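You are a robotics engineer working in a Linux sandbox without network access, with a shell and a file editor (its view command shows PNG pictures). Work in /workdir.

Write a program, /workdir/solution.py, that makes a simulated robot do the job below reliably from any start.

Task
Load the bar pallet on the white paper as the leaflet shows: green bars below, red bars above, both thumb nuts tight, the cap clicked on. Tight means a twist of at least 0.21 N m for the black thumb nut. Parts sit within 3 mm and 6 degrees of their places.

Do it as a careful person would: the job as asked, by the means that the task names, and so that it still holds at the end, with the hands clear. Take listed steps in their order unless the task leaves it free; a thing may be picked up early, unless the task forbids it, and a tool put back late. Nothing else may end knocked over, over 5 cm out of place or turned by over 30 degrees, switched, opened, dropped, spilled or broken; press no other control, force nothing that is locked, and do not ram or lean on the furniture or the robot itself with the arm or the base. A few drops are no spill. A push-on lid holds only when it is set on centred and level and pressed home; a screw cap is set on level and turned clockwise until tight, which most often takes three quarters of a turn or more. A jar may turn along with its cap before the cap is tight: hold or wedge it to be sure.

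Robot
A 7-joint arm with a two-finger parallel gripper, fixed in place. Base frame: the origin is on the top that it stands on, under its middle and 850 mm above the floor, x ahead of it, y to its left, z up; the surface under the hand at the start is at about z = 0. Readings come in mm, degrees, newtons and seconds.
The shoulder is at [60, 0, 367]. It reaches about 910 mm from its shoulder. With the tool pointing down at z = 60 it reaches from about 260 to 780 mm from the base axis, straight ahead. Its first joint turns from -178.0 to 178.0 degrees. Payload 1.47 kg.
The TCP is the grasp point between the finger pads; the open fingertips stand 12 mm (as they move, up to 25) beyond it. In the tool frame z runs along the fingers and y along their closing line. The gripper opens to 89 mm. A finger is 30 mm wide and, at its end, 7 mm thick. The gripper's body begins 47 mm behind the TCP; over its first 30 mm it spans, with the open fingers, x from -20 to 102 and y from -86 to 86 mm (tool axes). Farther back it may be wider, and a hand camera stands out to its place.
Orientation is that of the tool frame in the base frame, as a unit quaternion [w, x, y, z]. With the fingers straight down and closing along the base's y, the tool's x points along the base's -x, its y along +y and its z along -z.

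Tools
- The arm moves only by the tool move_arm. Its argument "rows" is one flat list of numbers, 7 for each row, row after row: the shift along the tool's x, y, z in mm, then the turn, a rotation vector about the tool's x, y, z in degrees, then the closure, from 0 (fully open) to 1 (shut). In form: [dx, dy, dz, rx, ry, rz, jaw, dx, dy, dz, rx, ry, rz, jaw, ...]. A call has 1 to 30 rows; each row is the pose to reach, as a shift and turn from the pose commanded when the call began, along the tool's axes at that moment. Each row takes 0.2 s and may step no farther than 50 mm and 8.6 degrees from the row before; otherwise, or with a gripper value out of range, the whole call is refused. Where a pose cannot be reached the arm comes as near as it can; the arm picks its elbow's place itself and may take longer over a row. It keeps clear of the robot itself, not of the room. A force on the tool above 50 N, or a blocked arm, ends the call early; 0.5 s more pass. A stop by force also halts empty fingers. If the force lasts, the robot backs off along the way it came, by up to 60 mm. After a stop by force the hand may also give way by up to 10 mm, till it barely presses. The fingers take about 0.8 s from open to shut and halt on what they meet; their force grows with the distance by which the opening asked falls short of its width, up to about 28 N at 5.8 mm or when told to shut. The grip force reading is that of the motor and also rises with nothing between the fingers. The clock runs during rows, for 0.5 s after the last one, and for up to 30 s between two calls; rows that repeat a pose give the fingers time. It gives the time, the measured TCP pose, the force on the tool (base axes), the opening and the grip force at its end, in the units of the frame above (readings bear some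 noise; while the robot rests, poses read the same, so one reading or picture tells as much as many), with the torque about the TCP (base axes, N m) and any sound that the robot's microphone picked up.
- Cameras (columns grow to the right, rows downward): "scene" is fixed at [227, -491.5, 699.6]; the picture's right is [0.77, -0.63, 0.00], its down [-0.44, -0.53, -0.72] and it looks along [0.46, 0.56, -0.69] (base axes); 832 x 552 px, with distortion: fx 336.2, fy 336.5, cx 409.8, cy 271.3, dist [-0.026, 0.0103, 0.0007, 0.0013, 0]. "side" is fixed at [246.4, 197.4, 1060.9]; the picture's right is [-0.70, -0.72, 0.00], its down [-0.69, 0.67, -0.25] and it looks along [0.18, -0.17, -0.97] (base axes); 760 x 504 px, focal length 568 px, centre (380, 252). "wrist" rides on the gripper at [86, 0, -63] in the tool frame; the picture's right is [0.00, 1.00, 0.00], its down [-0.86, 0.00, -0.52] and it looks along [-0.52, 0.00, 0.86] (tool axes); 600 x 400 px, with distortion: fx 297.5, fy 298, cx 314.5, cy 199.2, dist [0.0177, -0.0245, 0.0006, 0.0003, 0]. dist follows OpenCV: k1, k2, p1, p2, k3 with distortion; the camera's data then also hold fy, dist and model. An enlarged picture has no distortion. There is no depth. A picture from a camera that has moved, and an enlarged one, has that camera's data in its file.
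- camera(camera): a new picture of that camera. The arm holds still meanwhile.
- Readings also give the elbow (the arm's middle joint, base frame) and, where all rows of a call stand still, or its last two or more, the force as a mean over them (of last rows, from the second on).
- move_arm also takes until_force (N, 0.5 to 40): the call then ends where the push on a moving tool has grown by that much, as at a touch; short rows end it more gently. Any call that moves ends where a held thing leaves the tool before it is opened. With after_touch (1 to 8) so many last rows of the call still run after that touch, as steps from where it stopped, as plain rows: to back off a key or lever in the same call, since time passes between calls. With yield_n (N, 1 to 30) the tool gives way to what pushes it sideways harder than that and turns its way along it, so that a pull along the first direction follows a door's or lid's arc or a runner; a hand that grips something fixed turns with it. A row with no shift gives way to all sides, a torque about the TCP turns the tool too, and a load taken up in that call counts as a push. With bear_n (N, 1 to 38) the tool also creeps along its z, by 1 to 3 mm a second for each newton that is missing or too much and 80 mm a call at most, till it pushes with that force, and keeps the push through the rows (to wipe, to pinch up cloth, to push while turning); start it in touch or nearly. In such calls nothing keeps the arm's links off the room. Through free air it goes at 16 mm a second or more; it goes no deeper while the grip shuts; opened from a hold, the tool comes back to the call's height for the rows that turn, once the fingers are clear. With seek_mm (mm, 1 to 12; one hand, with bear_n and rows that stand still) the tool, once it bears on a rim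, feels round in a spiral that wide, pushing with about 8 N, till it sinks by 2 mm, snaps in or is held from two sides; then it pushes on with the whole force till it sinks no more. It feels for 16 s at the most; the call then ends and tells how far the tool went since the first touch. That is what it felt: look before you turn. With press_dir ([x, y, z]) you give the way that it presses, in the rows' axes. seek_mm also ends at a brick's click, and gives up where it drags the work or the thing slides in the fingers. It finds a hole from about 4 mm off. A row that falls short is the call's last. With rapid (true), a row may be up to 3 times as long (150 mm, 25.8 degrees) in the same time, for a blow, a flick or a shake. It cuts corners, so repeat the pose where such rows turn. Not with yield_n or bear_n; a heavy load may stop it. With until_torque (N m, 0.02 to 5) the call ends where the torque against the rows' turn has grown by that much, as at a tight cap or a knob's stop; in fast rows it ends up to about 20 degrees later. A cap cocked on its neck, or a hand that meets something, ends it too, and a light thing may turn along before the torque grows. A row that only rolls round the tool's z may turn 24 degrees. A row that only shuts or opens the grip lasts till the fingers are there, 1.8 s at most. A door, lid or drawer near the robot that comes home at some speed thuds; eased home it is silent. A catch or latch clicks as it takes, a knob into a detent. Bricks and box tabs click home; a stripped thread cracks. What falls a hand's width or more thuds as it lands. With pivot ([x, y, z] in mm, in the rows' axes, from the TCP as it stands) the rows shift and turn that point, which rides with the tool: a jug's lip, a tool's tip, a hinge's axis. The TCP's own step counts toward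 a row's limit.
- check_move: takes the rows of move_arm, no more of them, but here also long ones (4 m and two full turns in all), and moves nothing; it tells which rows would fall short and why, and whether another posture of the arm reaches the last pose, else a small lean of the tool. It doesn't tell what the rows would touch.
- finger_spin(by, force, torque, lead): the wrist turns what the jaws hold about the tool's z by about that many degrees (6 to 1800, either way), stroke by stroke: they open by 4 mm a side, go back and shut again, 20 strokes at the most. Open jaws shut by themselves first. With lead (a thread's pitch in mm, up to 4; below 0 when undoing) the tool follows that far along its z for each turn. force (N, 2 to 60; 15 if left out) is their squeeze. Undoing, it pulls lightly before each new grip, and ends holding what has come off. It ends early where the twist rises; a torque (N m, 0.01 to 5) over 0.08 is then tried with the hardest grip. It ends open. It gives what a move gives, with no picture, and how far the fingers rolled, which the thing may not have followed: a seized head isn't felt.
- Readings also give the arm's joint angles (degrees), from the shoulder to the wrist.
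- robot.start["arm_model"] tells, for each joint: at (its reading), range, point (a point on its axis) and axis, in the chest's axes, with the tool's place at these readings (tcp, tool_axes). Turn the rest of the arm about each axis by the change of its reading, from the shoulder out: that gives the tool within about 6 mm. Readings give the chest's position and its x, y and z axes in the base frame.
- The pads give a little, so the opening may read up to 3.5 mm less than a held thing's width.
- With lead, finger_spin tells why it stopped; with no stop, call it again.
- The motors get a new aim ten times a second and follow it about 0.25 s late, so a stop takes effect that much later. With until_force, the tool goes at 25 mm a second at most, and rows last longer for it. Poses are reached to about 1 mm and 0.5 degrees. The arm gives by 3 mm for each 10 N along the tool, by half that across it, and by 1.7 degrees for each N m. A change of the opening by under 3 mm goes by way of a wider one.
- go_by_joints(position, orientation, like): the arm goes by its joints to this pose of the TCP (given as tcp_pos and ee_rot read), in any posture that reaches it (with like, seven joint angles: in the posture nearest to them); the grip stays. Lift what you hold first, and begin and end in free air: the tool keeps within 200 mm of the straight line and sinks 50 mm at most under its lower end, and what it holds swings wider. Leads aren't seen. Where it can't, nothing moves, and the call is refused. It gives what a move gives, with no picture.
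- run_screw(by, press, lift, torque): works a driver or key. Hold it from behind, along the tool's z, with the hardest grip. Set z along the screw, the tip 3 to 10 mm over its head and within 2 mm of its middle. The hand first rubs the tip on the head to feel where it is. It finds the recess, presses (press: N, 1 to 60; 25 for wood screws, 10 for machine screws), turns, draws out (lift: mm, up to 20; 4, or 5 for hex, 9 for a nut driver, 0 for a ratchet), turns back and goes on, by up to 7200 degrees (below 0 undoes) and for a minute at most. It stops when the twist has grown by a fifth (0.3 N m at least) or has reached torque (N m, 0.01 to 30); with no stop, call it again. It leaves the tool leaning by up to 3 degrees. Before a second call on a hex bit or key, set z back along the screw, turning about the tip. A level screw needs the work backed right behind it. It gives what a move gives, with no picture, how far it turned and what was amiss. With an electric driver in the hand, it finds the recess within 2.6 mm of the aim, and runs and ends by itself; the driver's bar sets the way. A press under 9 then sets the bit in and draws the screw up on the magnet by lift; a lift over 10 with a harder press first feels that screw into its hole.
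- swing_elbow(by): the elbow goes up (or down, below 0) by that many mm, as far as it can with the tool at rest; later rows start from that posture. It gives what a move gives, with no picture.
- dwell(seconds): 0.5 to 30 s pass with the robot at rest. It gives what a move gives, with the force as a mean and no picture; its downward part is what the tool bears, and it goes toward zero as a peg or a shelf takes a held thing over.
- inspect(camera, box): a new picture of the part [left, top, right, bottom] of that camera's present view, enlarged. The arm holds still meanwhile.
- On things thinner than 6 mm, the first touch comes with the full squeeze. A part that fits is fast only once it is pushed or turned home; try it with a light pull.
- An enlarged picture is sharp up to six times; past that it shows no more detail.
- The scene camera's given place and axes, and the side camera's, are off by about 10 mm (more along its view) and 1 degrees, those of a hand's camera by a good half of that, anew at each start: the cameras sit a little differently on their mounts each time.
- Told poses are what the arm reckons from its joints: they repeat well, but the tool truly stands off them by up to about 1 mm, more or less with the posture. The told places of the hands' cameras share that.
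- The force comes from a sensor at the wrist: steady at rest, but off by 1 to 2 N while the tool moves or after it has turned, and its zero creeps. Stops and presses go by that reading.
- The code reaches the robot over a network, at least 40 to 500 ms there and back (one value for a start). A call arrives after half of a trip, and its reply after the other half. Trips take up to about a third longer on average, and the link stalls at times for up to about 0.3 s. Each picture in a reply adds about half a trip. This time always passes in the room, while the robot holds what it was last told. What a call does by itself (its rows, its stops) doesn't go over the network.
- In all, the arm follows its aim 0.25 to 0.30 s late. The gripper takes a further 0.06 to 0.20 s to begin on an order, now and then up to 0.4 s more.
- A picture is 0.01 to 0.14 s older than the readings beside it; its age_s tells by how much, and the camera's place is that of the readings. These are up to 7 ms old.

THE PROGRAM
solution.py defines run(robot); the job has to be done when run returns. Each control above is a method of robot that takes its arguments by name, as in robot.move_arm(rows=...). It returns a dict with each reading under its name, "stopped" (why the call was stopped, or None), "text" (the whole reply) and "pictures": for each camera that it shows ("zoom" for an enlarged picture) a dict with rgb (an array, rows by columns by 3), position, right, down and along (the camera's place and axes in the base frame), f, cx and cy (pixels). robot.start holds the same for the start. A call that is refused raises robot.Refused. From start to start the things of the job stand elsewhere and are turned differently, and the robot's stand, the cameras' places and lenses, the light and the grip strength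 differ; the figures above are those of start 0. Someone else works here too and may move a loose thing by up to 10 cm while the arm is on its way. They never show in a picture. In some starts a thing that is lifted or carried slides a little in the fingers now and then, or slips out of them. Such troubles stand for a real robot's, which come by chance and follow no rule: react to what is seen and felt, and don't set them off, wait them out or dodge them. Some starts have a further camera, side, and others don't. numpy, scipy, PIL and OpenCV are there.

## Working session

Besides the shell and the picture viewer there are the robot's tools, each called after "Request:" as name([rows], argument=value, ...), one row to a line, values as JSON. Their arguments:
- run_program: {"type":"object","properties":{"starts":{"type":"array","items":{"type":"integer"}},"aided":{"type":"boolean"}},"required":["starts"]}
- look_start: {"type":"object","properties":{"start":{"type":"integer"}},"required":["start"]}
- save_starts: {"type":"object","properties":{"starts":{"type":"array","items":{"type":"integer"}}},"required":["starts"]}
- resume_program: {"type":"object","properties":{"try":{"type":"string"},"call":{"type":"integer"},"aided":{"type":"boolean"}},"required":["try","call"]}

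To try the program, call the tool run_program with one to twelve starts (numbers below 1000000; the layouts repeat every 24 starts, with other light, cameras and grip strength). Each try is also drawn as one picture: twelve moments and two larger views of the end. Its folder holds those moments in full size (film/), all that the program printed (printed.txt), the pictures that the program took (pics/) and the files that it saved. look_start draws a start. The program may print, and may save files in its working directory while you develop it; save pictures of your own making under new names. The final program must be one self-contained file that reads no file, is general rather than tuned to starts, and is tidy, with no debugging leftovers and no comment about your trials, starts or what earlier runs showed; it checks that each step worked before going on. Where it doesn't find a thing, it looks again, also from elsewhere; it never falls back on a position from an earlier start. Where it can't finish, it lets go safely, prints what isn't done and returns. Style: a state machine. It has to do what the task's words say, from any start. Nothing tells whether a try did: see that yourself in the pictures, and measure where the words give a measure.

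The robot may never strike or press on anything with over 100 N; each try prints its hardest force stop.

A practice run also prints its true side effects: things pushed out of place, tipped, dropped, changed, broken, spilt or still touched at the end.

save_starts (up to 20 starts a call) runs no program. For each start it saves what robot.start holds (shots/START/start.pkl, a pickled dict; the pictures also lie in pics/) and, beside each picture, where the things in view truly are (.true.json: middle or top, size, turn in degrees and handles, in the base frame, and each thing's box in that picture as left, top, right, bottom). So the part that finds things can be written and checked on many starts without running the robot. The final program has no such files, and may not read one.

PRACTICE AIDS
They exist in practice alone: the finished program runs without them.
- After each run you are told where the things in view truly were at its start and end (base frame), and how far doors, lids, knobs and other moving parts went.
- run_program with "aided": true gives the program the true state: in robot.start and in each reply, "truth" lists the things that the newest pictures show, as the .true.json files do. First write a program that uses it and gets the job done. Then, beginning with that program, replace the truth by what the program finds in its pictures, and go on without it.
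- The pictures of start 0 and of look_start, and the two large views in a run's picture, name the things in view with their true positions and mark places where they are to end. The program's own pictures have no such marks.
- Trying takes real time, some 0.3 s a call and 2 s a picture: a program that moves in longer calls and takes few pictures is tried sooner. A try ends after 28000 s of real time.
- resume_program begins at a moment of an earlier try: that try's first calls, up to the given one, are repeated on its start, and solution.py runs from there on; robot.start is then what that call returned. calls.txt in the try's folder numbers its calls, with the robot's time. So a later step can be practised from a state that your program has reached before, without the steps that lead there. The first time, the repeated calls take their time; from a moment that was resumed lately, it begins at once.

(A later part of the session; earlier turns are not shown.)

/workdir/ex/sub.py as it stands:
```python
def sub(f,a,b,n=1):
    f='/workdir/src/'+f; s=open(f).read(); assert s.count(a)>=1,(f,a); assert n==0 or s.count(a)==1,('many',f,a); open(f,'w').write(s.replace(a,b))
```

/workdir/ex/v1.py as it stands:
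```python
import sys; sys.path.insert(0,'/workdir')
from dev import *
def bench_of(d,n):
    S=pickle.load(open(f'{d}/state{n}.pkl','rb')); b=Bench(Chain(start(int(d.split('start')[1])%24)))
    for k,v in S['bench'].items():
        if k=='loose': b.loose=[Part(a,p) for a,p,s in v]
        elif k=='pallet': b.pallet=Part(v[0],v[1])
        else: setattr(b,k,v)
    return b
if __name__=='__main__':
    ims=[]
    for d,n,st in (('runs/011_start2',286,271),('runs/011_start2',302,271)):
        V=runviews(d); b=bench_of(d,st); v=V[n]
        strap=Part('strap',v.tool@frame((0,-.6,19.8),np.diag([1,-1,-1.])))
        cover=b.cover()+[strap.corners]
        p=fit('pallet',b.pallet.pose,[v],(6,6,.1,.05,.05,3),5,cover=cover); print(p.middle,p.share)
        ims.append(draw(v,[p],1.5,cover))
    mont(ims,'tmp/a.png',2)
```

Request:
run_program(starts=[2,4,3,5,9,10,15,20])

```text
start 2: the program ran to its end; ended at 1037 s after 645 calls; force stops 0; side effects: none; picture: runs/012_start2/film.png
truly, at the start (base frame, mm): green anodised bar middle [214.0, 160.0, 17.0], turned -89.0 degrees; green anodised bar middle [352.0, 243.0, 13.0], turned 101.0 degrees; green anodised bar middle [214.0, 60.0, 17.0], turned -90.0 degrees; green anodised bar middle [214.0, 10.0, 17.0], turned -92.0 degrees; green anodised bar middle [214.0, -40.0, 17.0], turned -89.0 degrees; red anodised bar middle [346.0, 537.0, 13.0], turned -180.0 degrees; red anodised bar middle [312.0, 130.0, 17.0], turned 15.0 degrees; red anodised bar middle [508.0, 37.0, 13.0], turned 2.0 degrees; red anodised bar middle [346.0, 10.0, 17.0], turned -88.0 degrees; red anodised bar middle [394.0, -130.0, 13.0], turned -69.0 degrees; yellow divider middle [521.0, 495.0, 22.0], turned -91.0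 degrees; white strap middle [517.0, 245.0, 20.0], turned -91.0 degrees; black thumb nut middle [368.0, 353.0, 8.0], turned -34.0 degrees; black thumb nut middle [448.0, 74.0, 8.0], turned -60.0 degrees; blue cap middle [452.0, 497.0, 17.0], turned 20.0 degrees; pallet leaflet middle [708.0, 347.0, 133.0], turned -85.0 degrees
truly, at the end (base frame, mm): green anodised bar middle [184.0, 393.0, 25.0], turned -90.0 degrees; green anodised bar middle [185.0, 352.0, 25.0], turned 90.0 degrees; green anodised bar middle [185.0, 312.0, 25.0], turned -89.0 degrees; green anodised bar middle [182.0, 434.0, 25.0], turned 91.0 degrees; green anodised bar middle [182.0, 476.0, 25.0], turned -88.0 degrees; red anodised bar middle [181.0, 476.0, 58.0], turned -88.0 degrees; red anodised bar middle [183.0, 434.0, 58.0], turned 93.0 degrees; red anodised bar middle [185.0, 352.0, 58.0], turned 93.0 degrees; red anodised bar middle [183.0, 393.0, 58.0], turned -90.0 degrees; red anodised bar middle [186.0, 312.0, 58.0], turned -88.0 degrees; yellow divider middle [184.0, 394.0, 43.0], turned -89.0 degrees; white strap middle [184.0, 394.0, 74.0], turned -89.0 degrees; black thumb nut middle [178.0, 310.0, 95.0], turned -46.0 degrees; black thumb nut middle [448.0, 74.0, 8.0], turned -60.0 degrees; blue cap middle [452.0, 497.0, 17.0], turned 20.0 degrees; bar pallet middle [184.0, 393.0, 46.0], turned -89.0 degrees
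Not done. Still to put on: 2 x nut, 1 x cap

start 4: the program ran to its end; ended at 811 s after 517 calls; force stops 1, the hardest at 50 N; side effects: none; picture: runs/012_start4/film.png
truly, at the start (base frame, mm): green anodised bar middle [214.0, 260.0, 17.0], turned -89.0 degrees; green anodised bar middle [262.0, 56.0, 17.0], turned -94.0 degrees; green anodised bar middle [214.0, 160.0, 17.0], turned -90.0 degrees; green anodised bar middle [462.0, 130.0, 13.0], turned -163.0 degrees; green anodised bar middle [338.0, 114.0, 17.0], turned -90.0 degrees; red anodised bar middle [346.0, 260.0, 17.0], turned -91.0 degrees; red anodised bar middle [537.0, 159.0, 13.0], turned 1.0 degrees; red anodised bar middle [341.0, 185.0, 17.0], turned -54.0 degrees; red anodised bar middle [221.0, -34.0, 13.0], turned -179.0 degrees; red anodised bar middle [440.0, -42.0, 13.0], turned 124.0 degrees; yellow divider middle [513.0, 615.0, 22.0], turned -90.0 degrees; white strap middle [513.0, 365.0, 20.0], turned -90.0 degrees; black thumb nut middle [374.0, 428.0, 8.0], turned -121.0 degrees; black thumb nut middle [403.0, 580.0, 8.0], turned -131.0 degrees; blue cap middle [347.0, 602.0, 9.0], turned -20.0 degrees; network lead middle [420.0, -174.0, 37.0]
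truly, at the end (base frame, mm): green anodised bar middle [221.0, 451.0, 25.0], turned -91.0 degrees; green anodised bar middle [221.0, 533.0, 25.0], turned -90.0 degrees; green anodised bar middle [221.0, 369.0, 25.0], turned -90.0 degrees; green anodised bar middle [222.0, 410.0, 25.0], turned 89.0 degrees; green anodised bar middle [221.0, 492.0, 25.0], turned 91.0 degrees; red anodised bar middle [221.0, 369.0, 58.0], turned -90.0 degrees; red anodised bar middle [221.0, 451.0, 58.0], turned -90.0 degrees; red anodised bar middle [221.0, 492.0, 58.0], turned 88.0 degrees; red anodised bar middle [221.0, 534.0, 58.0], turned -89.0 degrees; red anodised bar middle [221.0, 410.0, 58.0], turned 91.0 degrees; yellow divider middle [221.0, 452.0, 43.0], turned -90.0 degrees; white strap middle [222.0, 452.0, 74.0], turned -90.0 degrees; black thumb nut middle [374.0, 428.0, 8.0], turned -121.0 degrees; black thumb nut middle [189.0, 375.0, 83.0], turned -104.0 degrees; blue cap middle [347.0, 602.0, 9.0], turned -20.0 degrees; bar pallet middle [221.0, 451.0, 46.0], turned -90.0 degrees
Not done. Still to put on: 2 x nut, 1 x cap

start 3: the program ran to its end; ended at 952 s after 519 calls; force stops 2, the hardest at 60 N; side effects: none; picture: runs/012_start3/film.png
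truly, at the start (base frame, mm): green anodised bar middle [214.0, 60.0, 17.0], turned -89.0 degrees; green anodised bar middle [214.0, 10.0, 17.0], turned -91.0 degrees; green anodised bar middle [214.0, -40.0, 17.0], turned -90.0 degrees; green anodised bar middle [223.0, -156.0, 17.0], turned -88.0 degrees; green anodised bar middle [272.0, -244.0, 13.0], turned -56.0 degrees; red anodised bar middle [429.0, -40.0, 13.0], turned 179.0 degrees; red anodised bar middle [347.0, 240.0, 13.0], turned 137.0 degrees; red anodised bar middle [346.0, -40.0, 17.0], turned -90.0 degrees; red anodised bar middle [346.0, -90.0, 17.0], turned -88.0 degrees; red anodised bar middle [346.0, -140.0, 17.0], turned -91.0 degrees; yellow divider middle [513.0, 415.0, 22.0], turned -90.0 degrees; white strap middle [513.0, 165.0, 20.0], turned -90.0 degrees; black thumb nut middle [436.0, 196.0, 16.0], turned 78.0 degrees; black thumb nut middle [251.0, 469.0, 8.0], turned -145.0 degrees; blue cap middle [404.0, 49.0, 16.0], turned -99.0 degrees; bar tray middle [280.0, -40.0, 5.0], turned -90.0 degrees
truly, at the end (base frame, mm): green anodised bar middle [217.0, 166.0, 25.0], turned -93.0 degrees; green anodised bar middle [224.0, 289.0, 25.0], turned 86.0 degrees; green anodised bar middle [227.0, 330.0, 25.0], turned -95.0 degrees; green anodised bar middle [219.0, 208.0, 25.0], turned 88.0 degrees; green anodised bar middle [222.0, 249.0, 25.0], turned -92.0 degrees; red anodised bar middle [216.0, 167.0, 58.0], turned -91.0 degrees; red anodised bar middle [220.0, 208.0, 58.0], turned 87.0 degrees; red anodised bar middle [226.0, 330.0, 58.0], turned -93.0 degrees; red anodised bar middle [221.0, 248.0, 58.0], turned -93.0 degrees; red anodised bar middle [224.0, 289.0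, 58.0], turned 88.0 degrees; yellow divider middle [222.0, 249.0, 43.0], turned -93.0 degrees; white strap middle [221.0, 248.0, 74.0], turned -94.0 degrees; black thumb nut middle [436.0, 196.0, 16.0], turned 78.0 degrees; black thumb nut middle [251.0, 469.0, 8.0], turned -145.0 degrees; blue cap middle [404.0, 49.0, 16.0], turned -99.0 degrees; bar pallet middle [221.0, 249.0, 46.0], turned -94.0 degrees
truly, parts that move: feeder ram slides from 0 (shut) to 124 (open) mm: 0 at the start, 0 to 0 on the way, 0 at the end
Not done. Still to put on: 2 x nut, 1 x cap

start 5: the program ran to its end; ended at 848 s after 499 calls; force stops 0; side effects: none; picture: runs/012_start5/film.png
truly, at the start (base frame, mm): green anodised bar middle [326.0, 32.0, 17.0], turned -136.0 degrees; green anodised bar middle [290.0, -2.0, 17.0], turned -138.0 degrees; green anodised bar middle [112.0, -179.0, 13.0], turned 69.0 degrees; green anodised bar middle [217.0, -70.0, 17.0], turned -139.0 degrees; green anodised bar middle [181.0, -105.0, 17.0], turned -136.0 degrees; red anodised bar middle [417.0, -64.0, 17.0], turned -138.0 degrees; red anodised bar middle [355.0, -319.0, 13.0], turned 152.0 degrees; red anodised bar middle [326.0, -149.0, 17.0], turned 80.0 degrees; red anodised bar middle [262.0, -197.0, 17.0], turned 33.0 degrees; red anodised bar middle [553.0, -301.0, 13.0], turned -129.0 degrees; yellow divider middle [797.0, 69.0, 22.0], turned -134.0 degrees; white strap middle [622.0, -109.0, 20.0], turned -134.0 degrees; black thumb nut middle [536.0, 85.0, 8.0], turned -44.0 degrees; black thumb nut middle [605.0, 51.0, 8.0], turned -41.0 degrees; blue cap middle [463.0, -270.0, 9.0], turned 34.0 degrees; bar pallet middle [474.0, 166.0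, 46.0], turned -135.0 degrees
truly, at the end (base frame, mm): green anodised bar middle [409.0, 173.0, 25.0], turned 22.0 degrees; green anodised bar middle [447.0, 188.0, 25.0], turned -159.0 degrees; green anodised bar middle [485.0, 202.0, 25.0], turned 23.0 degrees; green anodised bar middle [371.0, 157.0, 25.0], turned -158.0 degrees; green anodised bar middle [523.0, 219.0, 25.0], turned -158.0 degrees; red anodised bar middle [485.0, 202.0, 58.0], turned 21.0 degrees; red anodised bar middle [409.0, 171.0, 58.0], turned 21.0 degrees; red anodised bar middle [523.0, 219.0, 58.0], turned -158.0 degrees; red anodised bar middle [447.0, 188.0, 58.0], turned -158.0 degrees; red anodised bar middle [371.0, 157.0, 58.0], turned -158.0 degrees; yellow divider middle [447.0, 188.0, 43.0], turned -158.0 degrees; white strap middle [447.0, 187.0, 74.0], turned -158.0 degrees; black thumb nut middle [540.0, 88.0, 8.0], turned -48.0 degrees; black thumb nut middle [605.0, 51.0, 8.0], turned -41.0 degrees; blue cap middle [463.0, -270.0, 9.0], turned 34.0 degrees; bar pallet middle [447.0, 187.0, 46.0], turned -158.0 degrees
Not done. Still to put on: 2 x nut, 1 x cap

start 9: the program ran to its end; ended at 617 s after 388 calls; force stops 0; side effects: none; picture: runs/012_start9/film.png
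truly, at the start (base frame, mm): green anodised bar middle [260.0, -214.0, 17.0], turned -179.0 degrees; green anodised bar middle [-56.0, -209.0, 13.0], turned 16.0 degrees; green anodised bar middle [160.0, -214.0, 17.0], turned 180.0 degrees; green anodised bar middle [110.0, -214.0, 17.0], turned 178.0 degrees; green anodised bar middle [-30.0, -469.0, 13.0], turned -124.0 degrees; red anodised bar middle [260.0, -346.0, 17.0], turned 179.0 degrees; red anodised bar middle [71.0, -502.0, 13.0], turned -164.0 degrees; red anodised bar middle [197.0, -490.0, 13.0], turned -21.0 degrees; red anodised bar middle [110.0, -346.0, 17.0], turned -178.0 degrees; red anodised bar middle [60.0, -346.0, 17.0], turned 179.0 degrees; yellow divider middle [615.0, -513.0, 22.0], turned 180.0 degrees; white strap middle [365.0, -513.0, 20.0], turned 180.0 degrees; black thumb nut middle [445.0, -372.0, 8.0], turned 137.0 degrees; black thumb nut middle [502.0, -351.0, 8.0], turned 82.0 degrees; blue cap middle [341.0, -357.0, 9.0], turned -35.0 degrees; bar pallet middle [452.0, -218.0, 46.0], turned 180.0 degrees
truly, at the end (base frame, mm): green anodised bar middle [492.0, -217.0, 25.0], turned 3.0 degrees; green anodised bar middle [410.0, -219.0, 25.0], turned 3.0 degrees; green anodised bar middle [368.0, -221.0, 25.0], turned -179.0 degrees; green anodised bar middle [533.0, -215.0, 25.0], turned -179.0 degrees; green anodised bar middle [451.0, -218.0, 25.0], turned -179.0 degrees; red anodised bar middle [368.0, -220.0, 58.0], turned 180.0 degrees; red anodised bar middle [450.0, -218.0, 58.0], turned -178.0 degrees; red anodised bar middle [533.0, -215.0, 58.0], turned -178.0 degrees; red anodised bar middle [409.0, -219.0, 58.0], turned 4.0 degrees; red anodised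 bar middle [491.0, -216.0, 58.0], turned 4.0 degrees; yellow divider middle [450.0, -218.0, 43.0], turned -178.0 degrees; white strap middle [451.0, -219.0, 74.0], turned -178.0 degrees; black thumb nut middle [445.0, -372.0, 8.0], turned 137.0 degrees; black thumb nut middle [502.0, -351.0, 8.0], turned 82.0 degrees; blue cap middle [341.0, -357.0, 9.0], turned -35.0 degrees; bar pallet middle [451.0, -218.0, 46.0], turned -178.0 degrees
Not done. Still to put on: 2 x nut, 1 x cap

start 10: the program ran to its end; ended at 1043 s after 531 calls; force stops 0; side effects: none; picture: runs/012_start10/film.png
truly, at the start (base frame, mm): green anodised bar middle [260.0, -214.0, 17.0], turned -179.0 degrees; green anodised bar middle [210.0, -214.0, 17.0], turned 179.0 degrees; green anodised bar middle [160.0, -214.0, 17.0], turned -180.0 degrees; green anodised bar middle [110.0, -214.0, 17.0], turned 178.0 degrees; green anodised bar middle [-33.0, -344.0, 13.0], turned -58.0 degrees; red anodised bar middle [571.0, -366.0, 13.0], turned 122.0 degrees; red anodised bar middle [109.0, -429.0, 13.0], turned -90.0 degrees; red anodised bar middle [160.0, -346.0, 17.0], turned -180.0 degrees; red anodised bar middle [110.0, -346.0, 17.0], turned -178.0 degrees; red anodised bar middle [204.0, -498.0, 13.0], turned 174.0 degrees; yellow divider middle [615.0, -513.0, 22.0], turned -180.0 degrees; white strap middle [365.0, -513.0, 20.0], turned -180.0 degrees; black thumb nut middle [419.0, -370.0, 8.0], turned 102.0 degrees; black thumb nut middle [273.0, -398.0, 12.0], turned 70.0 degrees; blue cap middle [294.0, -446.0, 17.0], turned -114.0 degrees; desk computer middle [-225.0, -323.0, 224.0], turned 180.0 degrees
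truly, at the end (base frame, mm): green anodised bar middle [449.0, -216.0, 25.0], turned -180.0 degrees; green anodised bar middle [489.0, -215.0, 25.0], turned 2.0 degrees; green anodised bar middle [367.0, -219.0, 25.0], turned -178.0 degrees; green anodised bar middle [531.0, -214.0, 25.0], turned -179.0 degrees; green anodised bar middle [408.0, -217.0, 25.0], turned 1.0 degrees; red anodised bar middle [531.0, -214.0, 58.0], turned -179.0 degrees; red anodised bar middle [408.0, -217.0, 58.0], turned 2.0 degrees; red anodised bar middle [367.0, -219.0, 58.0], turned -179.0 degrees; red anodised bar middle [489.0, -216.0, 58.0], turned 2.0 degrees; red anodised bar middle [449.0, -217.0, 58.0], turned -178.0 degrees; yellow divider middle [449.0, -217.0, 43.0], turned -179.0 degrees; white strap middle [448.0, -217.0, 74.0], turned -179.0 degrees; black thumb nut middle [419.0, -370.0, 8.0], turned 102.0 degrees; black thumb nut middle [525.0, -208.0, 93.0], turned 121.0 degrees; blue cap middle [294.0, -446.0, 17.0], turned -114.0 degrees; bar pallet middle [449.0, -217.0, 46.0], turned -179.0 degrees
Not done. Still to put on: 2 x nut, 1 x cap

start 15: the program ran to its end; ended at 621 s after 365 calls; force stops 2, the hardest at 50 N; side effects: pallet red0 is still touched; picture: runs/012_start15/film.png
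truly, at the start (base frame, mm): green anodised bar middle [349.0, 206.0, 13.0], turned 175.0 degrees; green anodised bar middle [214.0, 10.0, 17.0], turned -91.0 degrees; green anodised bar middle [214.0, -40.0, 17.0], turned -90.0 degrees; green anodised bar middle [126.0, -255.0, 13.0], turned 108.0 degrees; green anodised bar middle [259.0, -256.0, 13.0], turned -97.0 degrees; red anodised bar middle [561.0, -48.0, 13.0], turned 50.0 degrees; red anodised bar middle [347.0, 43.0, 17.0], turned -38.0 degrees; red anodised bar middle [346.0, -40.0, 17.0], turned -90.0 degrees; red anodised bar middle [346.0, -90.0, 17.0], turned -88.0 degrees; red anodised bar middle [346.0, -140.0, 17.0], turned -91.0 degrees; yellow divider middle [513.0, 415.0, 22.0], turned -90.0 degrees; white strap middle [513.0, 165.0, 20.0], turned -90.0 degrees; black thumb nut middle [438.0, 465.0, 16.0], turned -115.0 degrees; black thumb nut middle [410.0, 393.0, 9.0], turned 47.0 degrees; blue cap middle [457.0, 343.0, 17.0], turned -174.0 degrees; strap board middle [485.0, 290.0, 8.0], turned -90.0 degrees
truly, at the end (base frame, mm): green anodised bar middle [174.0, 203.0, 25.0], turned 140.0 degrees; green anodised bar middle [205.0, 177.0, 25.0], turned -40.0 degrees; green anodised bar middle [82.0, 285.0, 25.0], turned -41.0 degrees; green anodised bar middle [112.0, 258.0, 25.0], turned 138.0 degrees; green anodised bar middle [143.0, 230.0, 25.0], turned -42.0 degrees; red anodised bar middle [113.0, 258.0, 58.0], turned 140.0 degrees; red anodised bar middle [347.0, 43.0, 17.0], turned -38.0 degrees; red anodised bar middle [346.0, -40.0, 17.0], turned -90.0 degrees; red anodised bar middle [346.0, -90.0, 17.0], turned -88.0 degrees; red anodised bar middle [474.0, -119.0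, 13.0], turned 164.0 degrees; yellow divider middle [144.0, 230.0, 43.0], turned -41.0 degrees; white strap middle [513.0, 165.0, 20.0], turned -90.0 degrees; black thumb nut middle [438.0, 465.0, 16.0], turned -115.0 degrees; black thumb nut middle [410.0, 393.0, 9.0], turned 47.0 degrees; blue cap middle [457.0, 343.0, 17.0], turned -174.0 degrees; bar tray middle [280.0, -40.0, 5.0], turned -90.0 degrees
truly, parts that move: feeder ram slides from 0 (shut) to 124 (open) mm: 0 at the start, 0 to 0 on the way, 0 at the end
Not done. Still to put on: 4 x red, 1 x strap, 2 x nut, 1 x cap

start 20: the program ran to its end; ended at 671 s after 420 calls; force stops 0; side effects: none; picture: runs/012_start20/film.png
truly, at the start (base frame, mm): green anodised bar middle [214.0, 260.0, 17.0], turned -89.0 degrees; green anodised bar middle [360.0, 374.0, 13.0], turned -8.0 degrees; green anodised bar middle [511.0, 60.0, 13.0], turned -98.0 degrees; green anodised bar middle [313.0, -41.0, 13.0], turned -56.0 degrees; green anodised bar middle [214.0, 60.0, 17.0], turned -89.0 degrees; red anodised bar middle [181.0, -32.0, 13.0], turned -75.0 degrees; red anodised bar middle [346.0, 210.0, 17.0], turned -89.0 degrees; red anodised bar middle [512.0, 164.0, 13.0], turned -80.0 degrees; red anodised bar middle [346.0, 110.0, 17.0], turned -88.0 degrees; red anodised bar middle [346.0, 60.0, 17.0], turned -91.0 degrees; yellow divider middle [513.0, 615.0, 22.0], turned -90.0 degrees; white strap middle [513.0, 365.0, 20.0], turned -90.0 degrees; black thumb nut middle [385.0, 520.0, 8.0], turned 96.0 degrees; black thumb nut middle [417.0, 409.0, 13.0], turned -23.0 degrees; blue cap middle [434.0, 268.0, 17.0], turned -179.0 degrees; desk computer middle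 [323.0, -225.0, 224.0], turned -90.0 degrees
truly, at the end (base frame, mm): green anodised bar middle [217.0, 495.0, 25.0], turned 89.0 degrees; green anodised bar middle [217.0, 454.0, 25.0], turned -91.0 degrees; green anodised bar middle [217.0, 413.0, 25.0], turned 90.0 degrees; green anodised bar middle [217.0, 371.0, 25.0], turned -90.0 degrees; green anodised bar middle [218.0, 536.0, 25.0], turned -90.0 degrees; red anodised bar middle [217.0, 536.0, 58.0], turned -90.0 degrees; red anodised bar middle [217.0, 372.0, 58.0], turned -90.0 degrees; red anodised bar middle [217.0, 413.0, 58.0], turned 91.0 degrees; red anodised bar middle [217.0, 495.0, 58.0], turned 91.0 degrees; red anodised bar middle [217.0, 454.0, 58.0], turned -90.0 degrees; yellow divider middle [217.0, 454.0, 43.0], turned -90.0 degrees; white strap middle [217.0, 454.0, 74.0], turned -90.0 degrees; black thumb nut middle [385.0, 520.0, 8.0], turned 96.0 degrees; black thumb nut middle [373.0, 105.0, 12.0], turned -79.0 degrees; blue cap middle [434.0, 268.0, 17.0], turned -179.0 degrees; bar tray middle [280.0, 160.0, 5.0], turned -90.0 degrees
Not done. Still to put on: 2 x nut, 1 x cap
```

```bash
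cd /workdir; cat > ex/sum.sh <<'E'
#!/bin/bash
# compact state trace of runs
for d in "$@"; do echo "== $d"; awk '/^[A-Z_]+ /{s=$1; if(s=="CHOOSE"){printf " |"} else printf " %s", (s=="SURVEY"||s=="SET_DOWN"||s=="FINISH"||s=="TIGHTEN"||s=="PRESS")?s:substr(s,1,2)} /target/{if(s=="CHOOSE")printf "%s",substr($2,1,1)} /seek_mm/{printf "~"} /on pin/{printf "(%s)",$3} /REFUSED/{printf "!R"} /thud/{printf "!THUD"} /passed its limit/{printf "!50N"} /out of reach/{printf "!OOR"} /Traceback/{printf "!CRASH"} END{print ""}' $d/log.txt | sed 's/AP PI AL IN CH/./g; s/AP PI AL IN~ CH/~/g'; done
E
chmod +x ex/sum.sh; ex/sum.sh runs/012*
```

```text
== runs/012_start10
 SURVEY |g AP PI AL AL SET_DOWN | SURVEY |g AP PI AL SET_DOWN |g AP |g AP |g AP PI AL AL SET_DOWN SET_DOWN |g .(-1.2) |g .(-1.2) |g .(-1.0) |g .(-1.9) |g AP PI AL IN~~ CH(-1.3) |d .(-0.3) |r .(-1.5) |r .(-1.4) |r .(-1.2) |r .(-2.3) |r AP PI AL IN~ AL IN~ CH(-1.4) |s .(-1.0) | SURVEY |n AP PI AL IN TIGHTEN(None) SURVEY | SURVEY | SURVEY | FINISH
== runs/012_start15
 SURVEY |g .(0.1) |g .(0.2) |g .(0.5) |g .(0.3) |g AP PI AL AL IN~~ AL AL AL IN~ CH(0.0) |d .(0.3) |r AP PI AL IN~~ AL AL IN CH(0.6) |r AP PI AL IN~~!50N!50N AL AL AL IN~~ AL AL AL AL AL AL AL AL AL AL FINISH SET_DOWN
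== runs/012_start2
 SURVEY |g .(0.4) |g .(-0.3) |g AP PI AL AL SURVEY |g ~(-0.4) |g AP PI AL IN~~ AL AL IN~~ AL AL SET_DOWN |g .(0.8) | SURVEY |g AP PI AL SURVEY |g AP PI AL AL SET_DOWN |g .(0.1) |d .(0.4) |r AP PI AL SURVEY |r .(0.3) |r ~(-0.4) |r .(0.1) |r .(0.2) |r ~(0.2) |s .(0.1) |n AP PI AL SURVEY | SURVEY |n AP PI AL IN TIGHTEN(None) SURVEY | SURVEY | FINISH
== runs/012_start20
 SURVEY |g .(-0.4) |g .(0.6) |g .(-0.1) |g .(-0.4) |g .(0.1) |d .(-0.2) |r .(-0.3) |r .(-0.5) |r AP PI AL SURVEY |r .(-0.0) |r .(0.0) |r ~(0.1) |s .(-0.0) |n AP PI AL SET_DOWN SET_DOWN SET_DOWN SET_DOWN SET_DOWN SET_DOWN SET_DOWN SET_DOWN SET_DOWN SET_DOWN SET_DOWN SET_DOWN SET_DOWN SET_DOWN FINISH SET_DOWN
== runs/012_start3
 SURVEY |g .(-0.8) |g AP PI!OOR AP PI AL AL IN CH(0.1) |g .(3.4) | SURVEY |g .(-0.6) |g .(3.5) |d .(0.9) |r .(0.3) |r .(0.0) |r .(-0.1) |r ~(-0.1) | SURVEY |r AP PI AL AL IN~!50N AL AL SET_DOWN |r AP PI AL IN~!50N AL AL SET_DOWN |r ~(0.8) |s ~(0.6) | SURVEY | SURVEY | SURVEY | SURVEY | FINISH
== runs/012_start4
 SURVEY |g .(-0.6) |g ~(0.8) |g .(0.7) |g ~(0.1) |g AP PI AL IN~~ CH(1.2) |d AP PI AL SURVEY |d AP PI AL IN!50N CH(1.4) |r AP PI AL SURVEY |r .(1.1) |r ~(0.4) |r AP PI AL AL IN CH(0.5) |r .(0.4) |r AP PI AP PI AP PI AL AL AL IN~ CH(0.6) |s .(0.6) |n AP PI AL IN TIGHTEN(None) SURVEY | SURVEY | SURVEY | SURVEY | FINISH
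== runs/012_start5
 SURVEY SURVEY |g .(0.7) |g .(0.1) |g .(3.9) |g AP PI AL IN~~ AL AL SET_DOWN |g ~(0.3) |g AP PI AL IN~~ AL AL SET_DOWN |g .(0.2) |d .(1.5) |r .(0.1) |r .(0.3) |r .(0.4) |r .(-0.4) |r ~(-0.3) |s .(1.0) | SURVEY | SURVEY | SURVEY | SURVEY | FINISH
== runs/012_start9
 SURVEY |g .(0.5) |g .(0.1) |g .(0.4) |g ~(-0.1) |g ~(0.6) |d .(0.8) |r .(-0.2) |r .(0.1) |r .(0.1) |r .(-0.1) |r .(-0.5) |s .(0.4) | SURVEY | SURVEY | SURVEY | SURVEY | FINISH
```

```bash
cd /workdir; cat > ex/seg.sh <<'E'
#!/bin/bash
# seg.sh dir from to : log lines between call numbers
awk -v a=$2 -v b=$3 '/^   #[0-9]/{n=substr($1,2)+0} n>=a&&n<=b' /workdir/runs/$1/log.txt | grep -v " camera \| inspect " | sed "s/'until_force': /uf/; s/stopped in row/row/; s/'//g; s/  */ /g; s/move_a/mv/; s/go_by_/go/; s/touchw.*/touch/" | cut -c1-${4:-150}
E
chmod +x ex/seg.sh; for s in 5 15 2; do grep -n "seek_mm" runs/012_start$s/log.txt | awk '{print $2}' | tr '\n' ' '; echo; done; grep -n "pallet True\|pallet False" runs/012_start15/log.txt | awk '{print $3,$4,$5,$6,$7,$8}' | head -24 | tr '\n' ';'
```

```text
#132 #135 #170 #196 #199 #363 
#132 #135 #151 #199 #202 #236 #239 #261 #264 
#130 #153 #156 #168 #171 #408 #472 
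True [217.8 251.5 -0.4] y90.1 t0.1;True [217.7 251.2 -0.4] y90.1 t0.1;True [217.7 251.3 -0.3] y90.1 t0.1;True [217.1 250.9 -0.4] y90.3 t0.1;True [217.4 250.8 -0.3] y90.2 t0.1;True [217.2 249.9 -0.3] y90.0 t0.1;True [217.5 249.8 -0.2] y90.0 t0.1;True [217.5 249.1 -0.3] y89.8 t0.1;True [217.3 249.3 -0.3] y89.8 t0.1;True [217.3 249.6 -0.3] y89.9 t0.1;True [169.5 239.9 -0.3] y122.5 t0.0;True [169.7 239.9 -0.3] y122.5 t0.0;True [170. 240. -0.3] y122.5 t0.0;True [170.5 242.7 -0.3] y119.7 t0.0;True [170.5 242.3 -0.3] y119.8 t0.0;True [170.5 242.5 -0.3] y119.7 t0.0;True [170.3 242.3 -0.3] y119.7 t0.0;True [171.7 240.2 -0.3] y120.2 t0.0;True [171.3 240.2 -0.3] y120.2 t0.0;True [171.3 240.1 -0.3] y120.2 t0.0;True [171.4 240.3 -0.3] y120.2 t0.0;True [164.9 236. -0.3] y123.3 t0.0;True [164.1 236. -0.2] y123.5 t0.0;True [164.2 236.2 -0.2] y123.8 t0.0;
```

```bash
cd /workdir && ex/seg.sh 012_start15 116 143; echo; ex/seg.sh 012_start15 192 206; echo; ex/seg.sh 012_start5 122 141
```

```text
 target green [213.7 9.3 15.9] y178.9 t0.3 0.8 tool [253.3 8.5 40.8] y-1.1 t8.3 cpu 2.0
PICK green
 #117 176s mv [259.3 8. 82.6] F [-0.1 0.1 0. ] o 38.3 
 #119 178s mv [253.7 8.3 40.9] F [ 0.1 -0.1 0.2] o 38.3 {uf7} 
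 #120 180s mv [253.8 8.4 41. ] F [-0.1 0.4 1.3] o 24.8 
 #121 181s mv [256.9 8.5 70.9] F [ 0. 0.2 -1.6] o 24.8 
 #122 182s mv [270.4 8.3 165.2] F [ 0. 0.2 -1.6] o 24.8 
ALIGN green
 #123 184s go [257. 166.8 165.9] F [ 0.2 -0.1 -1.5] o 24.8 [ 37 -19 0 165 8 40 31] 
 #124 184s mv [257.7 166.9 145.7] F [-0.2 0.2 -1.7] o 24.8 
 held [-35.4 0.2 35.8 0.3 14.7 0.5] 1.0
 pallet True [217.3 249.3 -0.3] y89.8 t0.1 0.82
ALIGN green
 #127 187s mv [260.4 168. 146.6] F [ 0.3 0.2 -1.5] o 24.8 
 held [-35.7 0. 36.5 0.3 14.7 0.5] 1.0
 pallet True [217.3 249.6 -0.3] y89.9 t0.1 0.88
 pin 0 goal [260.8 168.1 50.6] y0.3 t14.6
INSERT green
 #130 189s mv [261.2 168.4 135.8] F [ 0.5 0.6 -1.6] o 24.8 
 #131 191s mv [260. 168.6 108.2] F [-0.9 -0.3 -1. ] o 24.8 {uf7} STOP row 8: touch
 #132 208s mv [259.9 169.3 106.6] F [-0.8 3. 6.3] o 24.8 {bear_n: 9, seek_mm: 2} {the tool went since the first touch: [-0.4, 1.0, -0.6]}
 #133 209s mv [259.3 168.4 107. ] F [0.5 2. 1.8] o 24.8 
 #134 210s mv [258.3 168.3 106.4] F [-0.7 1.3 -0.4] o 24.8 {uf10} STOP row 3: touch
 #135 227s mv [259.8 167.9 106. ] F [-2.5 4.4 3.1] o 24.8 {bear_n: 12, seek_mm: 2} {the tool went since the first touch: [1.8, -0.5, -0.1]}
 #136 228s mv [259.2 166.7 106.4] F [-1.5 1.2 0.3] o 24.8 
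 #137 229s mv [259.6 167. 106.2] F [-1.4 1. 0.8] o 24.8 {uf14} STOP row 3: touch
 #138 231s mv [259.6 166.3 145.6] F [ 0. 0.1 -1.6] o 24.8 
ALIGN green
 #139 232s mv [260.9 166.6 146.3] F [ 0. 0.2 -1.4] o 24.8 
 held [-36.6 0.2 35.7 0.3 14.7 0.5] 0.72
 pallet True [169.5 239.9 -0.3] y122.5 t0.0 0.85
ALIGN green
 #142 235s go [250.9 195.5 166.2] F [-0.2 0. -1.7] o 24.8 [ 44 -9 0 155 3 48 8] 
 #143 236s mv [250.4 195.2 145.9] F [-0.1 0.2 -1.5] o 24.8 

 #192 303s go [171.8 267.7 200.2] F [-0.3 0. -1.8] o 24.8 [ 65 -23 2 163 1 40 36] 
 #193 304s go [158.2 236.1 165.8] F [-0.4 0. -1.9] o 24.8 [ 65 -25 3 171 2 34 37] 
 #194 305s mv [157.9 234.8 146.3] F [-0.3 0.1 -1.9] o 24.8 
 held [14.9 0.8 25.5 0. -0. 0. ] 0.79
 pallet True [170.3 242.3 -0.3] y119.7 t0.0 0.85
 pin 2 goal [157. 235.6 82.7] y29.8 t0.0
INSERT red
 #197 307s mv [158.4 237.1 135.2] F [ 0.2 -1.7 8.7] o 24.8 
 #198 308s mv [158.7 237.9 129.4] F [-0.1 0.1 -1.7] o 24.8 {uf7} STOP row 3: touch
 #199 326s mv [165.8 242.6 123.2] F [-1.6 0.6 3.6] o 24.8 {bear_n: 9, seek_mm: 4} {the tool went since the first touch: [6.8, 4.3, -4.5]}
 #200 326s mv [165.4 241.7 123.1] F [0.5 1.2 0.2] o 24.8 
 #201 327s mv [165.5 241.6 123.2] F [ 1. 0.6 -0.8] o 24.8 {uf10} STOP row 3: touch
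 #202 344s mv [165.3 238.6 120.4] F [1.4 0.9 7.1] o 24.8 {bear_n: 12, seek_mm: 4} {the tool went since the first touch: [-0.7, -3.1, -2.5]}
 #203 345s mv [165.3 238.5 120.8] F [2. 2.4 2.6] o 24.8 
 #204 346s mv [164.8 238.2 119.1] F [2.9 0.7 1.1] o 24.8 {uf14} STOP row 3: touch
 #205 348s mv [163.4 236.5 145.1] F [ 0. 0.2 -1.9] o 24.8 
ALIGN red
 #206 349s mv [155.9 234.2 145.7] F [ 0. 0.1 -1.6] o 24.8 

 #122 216s mv [243.5 -98.1 36.9] F [0.1 0.9 2.1] o 24.9 
 #123 217s mv [ 246. -101.3 66.4] F [ 0. -0.1 -1.9] o 24.9 
 #124 219s mv [ 255.5 -111. 165.4] F [ 0. 0.3 -1.9] o 24.9 
ALIGN green
 #125 222s go [406.7 42.4 165.7] F [-0.4 0.4 -1.6] o 24.9 [ -8 -2 12 148 10 39 -138] 
 #126 223s go [557.7 196.1 165.9] F [-0.3 0.1 -1.7] o 24.9 [ 17 27 3 108 8 49 -121] 
 #127 224s mv [558. 195.1 146.1] F [-0.2 0. -1.3] o 24.9 
 held [36.5 0.5 25.4 0. -7.9 0.1] 0.99
 pallet True [471.7 165.4 -0.4] y44.9 t0.2 0.85
 pin 4 goal [557.6 195. 44. ] y134.9 t7.9
INSERT green
 #130 227s mv [557.2 194. 129.4] F [-0.2 -0.1 -1.9] o 24.9 
 #131 229s mv [557. 194.4 106.8] F [-1. 0.2 -2.2] o 24.9 {uf7} STOP row 7: touch
 #132 234s mv [556.7 194.8 81.8] F [ 0.5 -0.3 0.9] o 24.9 {bear_n: 9, seek_mm: 2} STOP row 5: it sank and bears again, or is held from two sides; {the
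 #133 236s mv [556.9 195.4 83.8] F [-1.2 -0.9 -2. ] o 24.9 
 #134 237s mv [557.3 195.7 83. ] F [-1.6 -1.1 -0.3] o 24.9 {uf10} STOP row 3: touch
 #135 254s mv [557.7 196.7 76.3] F [-0.9 0.2 4.3] o 24.9 {bear_n: 12, seek_mm: 2} {the tool went since the first touch: [0.4, 1.4, -6.6]}
 #136 255s mv [557.4 195.7 76.3] F [-0.6 1.4 1.9] o 24.9 
 #137 256s mv [557.6 194.7 74.1] F [ 0.4 0.1 -0.3] o 24.9 {uf14} STOP row 4: touch
 #138 259s mv [556.7 195.6 140.5] F [ 0.3 -0.3 -1.4] o 24.9 
ALIGN green
 #139 261s mv [556.6 193.7 139.5] F [-0.1 0.1 -1.4] o 24.9 
 held [37. 0.2 22.4 -0. -7.8 0.1] 0.87
 pallet True [459.6 172.9 -0.4] y35.9 t0.2 0.79
ALIGN green
SET_DOWN green
```

```bash
cd /workdir && ex/seg.sh 012_start2 146 182 120; echo; n=$(grep "passed its limit" runs/012_start3/log.txt | head -1 | awk '{print substr($1,2)}'); ex/seg.sh 012_start3 $((n-12)) $((n+6)) 150;  echo; n=$(grep "passed its limit" runs/012_start4/log.txt | head -1 | awk '{print substr($1,2)}'); ex/seg.sh 012_start4 $((n-9)) $((n+6)) 150
```

```text
 #146 249s mv [272. 7. 165.] F [ 0.1 0. -2. ] o 24.8 
ALIGN green
 #147 251s go [256. 270.9 165.4] F [ 0.1 -0.5 -2. ] o 24.8 [ 50 -4 1 152 10 38 44] 
 #148 252s mv [256.6 270.4 145.6] F [ 0.2 -0.2 -1.8] o 24.8 
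 held [-35.5 0.3 30.4 0. 8.1 -0.1] 0.8
 pallet True [217.8 353.1 -0. ] y89.4 t0.0 0.75
 pin 0 goal [256.4 270.9 49.6] y-0.7 t8.0
INSERT green
 #151 254s mv [256.3 270.4 134.7] F [-0.2 -0.4 -1.5] o 24.8 
 #152 257s mv [256.2 271.1 79.4] F [ 0.1 -0.1 -1.6] o 24.8 {uf7} STOP row 14: touch
 #153 275s mv [257. 272.4 78. ] F [-1.6 1.9 7.4] o 24.8 {bear_n: 9, seek_mm: 2} {the tool went since the first touch: [0
 #154 275s mv [257.9 271.1 78.3] F [0. 3.1 1.3] o 24.8 
 #155 276s mv [257.8 270.7 78.4] F [-0.3 0.9 -1.4] o 24.8 {uf10} STOP row 3: touch
 #156 294s mv [256.5 272.9 77.4] F [-0.8 0.4 6.7] o 24.8 {bear_n: 12, seek_mm: 2} {the tool went since the first touch: 
 #157 295s mv [256.1 272.3 77.6] F [-0.5 1.1 2.3] o 24.8 
 #158 296s mv [255.8 272.2 76.8] F [-0.1 0.5 -2.3] o 24.8 {uf14} STOP row 3: touch
 #159 298s mv [255.7 272.2 145.8] F [-0.3 -0.1 -1.9] o 24.8 
ALIGN green
 #160 299s mv [255.5 269.8 146. ] F [ 0. 0. -1.6] o 24.8 
 held [-33.5 0.1 25.6 0. 8. -0.1] 0.78
 pallet True [197.3 357.7 -0. ] y102.6 t0.0 0.81
ALIGN green
 #163 302s mv [250.7 285.1 141.3] F [ 0.2 -0.1 -1.9] o 24.8 
 held [-33.1 -0.2 25.2 0.1 8. -0.2] 0.85
 pallet True [197.4 357.5 -0. ] y102.6 t0.1 0.77
 pin 0 goal [250.7 285. 44.8] y12.4 t8.0
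INSERT green
 #166 305s mv [250.4 284.4 130. ] F [ 0.3 -0.1 -1.4] o 24.8 
 #167 306s mv [250.1 284.2 125.3] F [ 0. -0.1 -2. ] o 24.8 {uf7} STOP row 3: touch
 #168 323s mv [251.6 288.8 73.3] F [-0.3 0.4 0. ] o 24.8 {bear_n: 9, seek_mm: 4} STOP row 5: it sank and bears again, or
 #169 324s mv [251.4 288.5 75.3] F [-0.2 0.2 -2. ] o 24.8 
 #170 325s mv [251.3 287.9 73.4] F [-0.1 -0.1 -1.5] o 24.8 {uf10} STOP row 3: touch
 #171 333s mv [251.7 292. 65.7] F [-0.1 -0.1 0.6] o 24.8 {bear_n: 12, seek_mm: 2} STOP row 5: it sank and bears again, o
 #172 334s mv [251.4 291.8 67. ] F [-0.1 0. -1.4] o 24.8 
 #173 335s mv [253.5 292.6 65.5] F [-0.1 -0.3 -1.9] o 24.8 {uf14} STOP row 4: touch
 #174 338s mv [252.3 292.5 140.4] F [-0.1 -0.1 -1.6] o 24.8 
ALIGN green
 #175 339s mv [251.9 286.4 140.6] F [ 0.4 -0.5 -2. ] o 24.8 
 held [-35.9 -0.2 19.1 0.2 -0.8 -0.5] 0.87
 pallet True [182.6 394.3 -0. ] y91.7 t0.1 0.7
ALIGN green
SET_DOWN green
 #178 343s go [216.7 353.7 380.2] F [ 0.1 -0.7 -2.1] o 24.8 [ 67 -17 -1 126 0 72 90] 
 held [-35.4 0.2 18.9 0.2 -0.7 -0.5] 0.97
 #181 347s go [378.4 260.5 164.7] F [ 0.5 -0.5 -1.3] o 24.8 [ 40 6 0 141 -2 34 87] 
 #182 349s mv [379.7 260. 77.5] F [ 0.4 -0.6 -2. ] o 24.8 

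 #310 571s mv [428.5 -26.7 70.2] F [ 0. 0. -2.] o 24.7 
 #311 572s mv [429.6 -26.3 165.1] F [ 0.1 0. -1.6] o 24.7 
ALIGN red
 #312 575s go [316.5 72.6 165.8] F [ 0. -0.1 -1.8] o 24.7 [ 18 -22 -3 169 -2 33 63] 
 #313 576s go [204.3 170.1 166.1] F [ 0.1 -0.1 -2. ] o 24.7 [ 49 -34 1 177 1 37 48] 
 #314 578s mv [204. 169.5 146.1] F [ 0.1 0.1 -1.8] o 24.7 
 held [12.8 -0. 28. 1.2 -2.7 0.5] 0.85
 pallet True [217.8 252.2 -0.5] y90.1 t0.1 0.88
ALIGN red
 #317 582s mv [202.9 170.6 147.4] F [ 0.1 -0.2 -2. ] o 24.7 
 held [12.7 -0.4 27.9 1.2 -2.8 0.4] 0.91
 pallet True [217.9 252.4 -0.5] y90.1 t0.1 0.87
 pin 0 goal [203.8 170.5 84.2] y0.5 t3.1
INSERT red
 #320 585s mv [202.6 170.8 136.6] F [-0.2 -0.2 -2. ] o 24.7 
 #321 587s mv [203.3 170.9 116. ] F [ 0.1 -0.1 -1.2] o 24.7 {uf7} STOP row 6: touch
 #322 594s mv [204.7 170.2 76. ] F [-0.3 2.2 16.2] o 24.7 {bear_n: 9, seek_mm: 2} STOP row 5: the force on the tool passed its limit at 60 N (the {the
 #323 596s mv [203.6 169.5 77.3] F [ 0.7 2.1 -2.3] o 24.7 
 #324 597s mv [203.5 170.4 79.4] F [ 1.2 1.8 -2.9] o 24.7 {uf10} 
 #325 600s mv [201.3 169.6 147.7] F [-0.2 0. -1.7] o 24.7 
ALIGN red
 #326 601s mv [201.4 169.6 147.6] F [-0.1 0. -1.6] o 24.7 
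 held [11.9 -0.3 17.8 1. -6.4 0.4] 0.91
 pallet True [218.1 251.8 -0.5] y88.9 t0.1 0.88
ALIGN red
SET_DOWN red

 #189 312s mv [511.8 600.3 69.9] F [-0.4 -0.1 -0.4] o 50.0 
 #190 313s mv [511.6 576.3 164.3] F [-0.2 0. -1.6] o 50.0 
ALIGN divider
 #191 315s go [330.2 511.6 164.6] F [-0.2 -0.2 -1. ] o 50.0 [ 56 26 5 114 12 28 -40] 
 #192 317s go [149.7 445.4 163.7] F [-0.1 0. -1.2] o 50.0 [ 73 8 5 144 8 15 -19] 
 #193 318s mv [149.5 446. 143.5] F [-0.2 0.3 -0.9] o 50.0 
 held [ -0.1 -0.7 21.8 0. -14.2 -0.1] 0.78
 pallet True [220.4 451.6 -0.7] y90.2 t0.0 0.67
 #196 320s mv [221.2 446.3 133.7] F [ 0.1 0.2 -1. ] o 50.0 
 pin 2 goal [221.1 446.4 61.5] y90.0 t14.2
INSERT divider
 #197 321s mv [221.6 446. 122.1] F [-0.1 -0.1 -0.9] o 50.0 
 #198 325s mv [220.5 447.4 63. ] F [ 0.6 -0.3 -0.5] o 50.0 {uf7} STOP row 14: the force on the tool passed its limit at 50 N (the 
CHECK divider
 #199 326s mv [220.5 447.5 63. ] F [-0.2 0. 0.1] o 57.6 
 #200 328s mv [220.4 448.1 165.2] F [ 0.1 -0.1 0. ] o 57.6 
 pallet True [220.8 452.1 -0.7] y90.1 t0.0 0.9
 on pin 1.4
CHOOSE divider
 target red [345.8 260.9 15.3] y179.1 t0.4 0.97 tool [331.9 260.9 40.8] y179.1 t0.4 cpu 0.1
APPROACH red
 #203 332s go [332.7 260. 165.5] F [-2.4 -0.6 -0.5] o 57.6 [ 42 0 2 148 1 32 -137] 
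```

```bash
cd /workdir && for s in 10 4 2; do n=$(grep "finger" runs/012_start$s/log.txt | head -1 | awk '{print substr($1,2)}'); ex/seg.sh 012_start$s $((n-14)) $((n+9)) 210; echo; done
```

```text
 #436 876s go [ 273.1 -396.4 165.7] F [0. 0.5 0.2] o 88.8 [-32 13 -29 133 10 36 170] 
 target nut [ 272.8 -397.5 10.9] y0.6 t0.5 0.68 tool [ 272.9 -397.3 34.4] y120.6 t0.5 cpu 1.7
PICK nut
 #437 878s mv [ 273.7 -397.3 76.8] F [-0.1 0.5 -0.3] o 44.9 
 #439 881s mv [ 272.9 -397.5 34.9] F [0.2 0.1 0.2] o 44.9 {uf7} 
 #440 882s mv [ 272.9 -397.8 34.8] F [ 0.5 -0.1 1. ] o 31.9 
 #441 884s mv [ 273.3 -396.7 64.6] F [ 0.1 0.1 -0.4] o 31.9 
 #442 885s mv [ 273.3 -395.5 165. ] F [ 0. 0.2 -0.4] o 31.9 
ALIGN nut
 #443 891s go [ 531. -201.3 174.4] F [-0.2 -0.4 -0.1] o 31.9 [-26 20 3 118 -2 42 -83] 
 #444 892s mv [ 530.8 -201.2 154.3] F [ 0. -0.2 0. ] o 31.9 
 held (array([ 3.9, 0.9, 22.5]), [0.003, -0.001, -1.0]) 0.89
 pallet True [ 448. -217.3 -1.6] y1.3 t0.0 0.76
 pin 4 goal [ 527. -204.6 106.9] y61.3 t0.2
INSERT nut
 #448 896s mv [ 527. -204.3 127.2] F [-0.2 -0.1 -0.3] o 31.9 
 #449 898s mv [ 527.2 -204.2 122.3] F [ 0.3 -0.1 0.3] o 31.9 {uf4} STOP row 5: touch
TIGHTEN nut
 #450 921s finger [ 524.7 -207.2 122.2] F [-0.1 -0.2 0.5] o 17.5 {by: 300, force: 15, torque: 0.32, lead: 1.7} [ -7 27 -17 120 13 35 6] STOP the grip shut on nothing {fingers rolled: 280.0, strokes: 2}
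 #451 922s mv [ 524.7 -207.2 122.2] F [0. 0.1 0.3] o 44.9 
 #452 924s mv [ 524.7 -207. 122.2] F [ 0.3 -0.1 0.2] o 44.9 
 #453 925s mv [ 524.7 -207. 121.7] F [ 0.5 -0.5 0.3] o 44.9 
 #454 926s mv [ 524.9 -207.2 146.9] F [0. 0. 0.2] o 44.9 
 #455 928s go [ 529.2 -201.8 144. ] F [0. 0. 0.2] o 44.9 [-24 23 0 119 0 37 -84] 
 pallet True [ 448.1 -217.3 -1.6] y1.3 t0.0 0.74
 on pin None
 #459 931s mv [ 529.2 -201.5 144. ] F [ 0. -0.1 0.3] o 40.8 

 #398 624s mv [404.6 581.2 76.6] F [ 0.9 0.1 -0.6] o 44.8 
 #400 627s mv [404.2 581.4 34.7] F [-0.2 0.3 0.2] o 44.8 {uf7} 
 #401 628s mv [404.3 581.5 35.1] F [-0.2 0.2 0.5] o 32.0 
 #402 630s mv [404.5 581.6 65.5] F [-0.1 0.1 -0.1] o 32.0 
 #403 631s mv [403.9 581.2 164.3] F [-0.4 0.2 -0.6] o 32.0 
ALIGN nut
 #404 633s go [301. 509.4 200.6] F [-0.5 0.4 0. ] o 32.0 [ 64 26 1 104 -1 50 30] 
 #405 636s go [207. 370.2 173.3] F [-2.4 0.2 -0.6] o 32.0 [ 64 2 4 143 0 35 -82] 
 #406 637s mv [206.6 370.3 153.3] F [-2.4 0.2 -0.6] o 32.0 
 held (array([ 1.9, -0.1, 25.1]), [-0.002, -0.0, -1.0]) 0.94
 pallet True [220.1 451.8 -0.7] y90.6 t0.1 0.83
 pin 0 goal [208.7 368.7 110.4] y150.2 t0.1
INSERT nut
 #410 640s mv [209.2 369. 130.1] F [-2.4 0.2 -1. ] o 32.0 
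 #411 641s mv [209.4 369.3 127.2] F [-0.2 -0.1 0.4] o 32.0 {uf4} STOP row 4: touch
TIGHTEN nut
 #412 665s finger [206.4 369.7 127.2] F [2.2 0.3 1. ] o 0.0 {by: 300, force: 15, torque: 0.32, lead: 1.7} [ 89 10 -19 144 8 27 12] STOP the grip shut on nothing {fingers rolled: 280.0, strokes: 2}
 #413 666s mv [206.4 369.7 127.2] F [2.1 0.3 0.8] o 45.2 
 #414 668s mv [206.5 369.9 128.2] F [1.3 0.4 0.7] o 45.2 
 #415 669s mv [206.9 369.6 128.1] F [-0.2 0.2 0.1] o 45.2 
 #416 670s mv [206.1 369.1 152.2] F [ 0. 0.2 -0.1] o 45.2 
 #417 671s go [207.3 369.4 144.2] F [-0.2 0.1 0.2] o 45.2 [ 72 7 -4 144 1 30 -83] 
 pallet True [220.1 452. -0.7] y90.6 t0.1 0.79
 on pin None
 #421 674s mv [207.3 369.6 144.4] F [-0.2 0.2 0.4] o 41.2 

 #571 924s mv [383.8 382.3 72.3] F [ 0.9 1. -0.1] o 44.8 
 #573 926s mv [383.5 382.6 30.1] F [0. 0.3 0.1] o 44.8 {uf7} 
 #574 927s mv [384. 382.5 30.3] F [0.2 0.2 0.4] o 31.5 
 #575 929s mv [383. 381.9 59.7] F [ 0.3 -0.1 -0.2] o 31.5 
 #576 930s mv [383.3 382.4 164.9] F [ 0.1 -0.2 -0.2] o 31.5 
ALIGN nut
 #577 931s go [327.7 348.6 199.9] F [ 0.4 -0.1 -0.2] o 31.5 [ 54 6 -1 133 0 41 160] 
 #578 937s go [171.6 311.2 173.2] F [1.2 0.6 0.2] o 31.5 [ 71 -10 0 157 -1 33 -81] 
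 #579 938s mv [171.1 311.2 153. ] F [1.1 0.2 0.1] o 31.5 
 held (array([ 1.2, -0.7, 25.2]), [0.0, -0.0, -1.0]) 0.62
 pallet True [182.8 393.8 0. ] y92.2 t0.1 0.7
 pin 0 goal [173.1 311.4 111.2] y151.5 t0.1
INSERT nut
 #583 941s mv [173.4 311.1 130. ] F [1.1 0.2 0.2] o 31.5 
 #584 943s mv [173.6 311.8 122.2] F [-0.4 -0.4 0.4] o 31.5 {uf4} STOP row 6: touch
TIGHTEN nut
 #585 962s finger [173.5 312.3 124. ] F [-1.8 -1.2 -0.3] o 46.9 {by: 300, force: 15, torque: 0.32, lead: 1.7} [ 60 1 10 158 0 22 39] {fingers rolled: 300.0, strokes: 3}
 #586 964s mv [173.5 312.3 123.9] F [-1.5 -0.9 -0.2] o 45.5 
 #587 965s mv [173.3 311.8 124.7] F [-0.3 0.1 -0.6] o 45.5 
 #588 966s mv [173.5 311.5 149.7] F [-0.1 -0.2 0. ] o 45.5 
 #589 967s go [172.2 311.4 145.1] F [-0.4 -0.4 -0.2] o 45.5 [ 70 -4 0 157 0 27 -82] 
 pallet True [183.5 394.2 0. ] y91.7 t0.1 0.59
 on pin None
 #593 970s mv [172.3 311.3 145. ] F [-0.4 -0.2 -0.2] o 41.6 
 #594 971s mv [171.9 310.4 164.7] F [-0.1 -0.4 -0.6] o 41.6 
SURVEY nut
```

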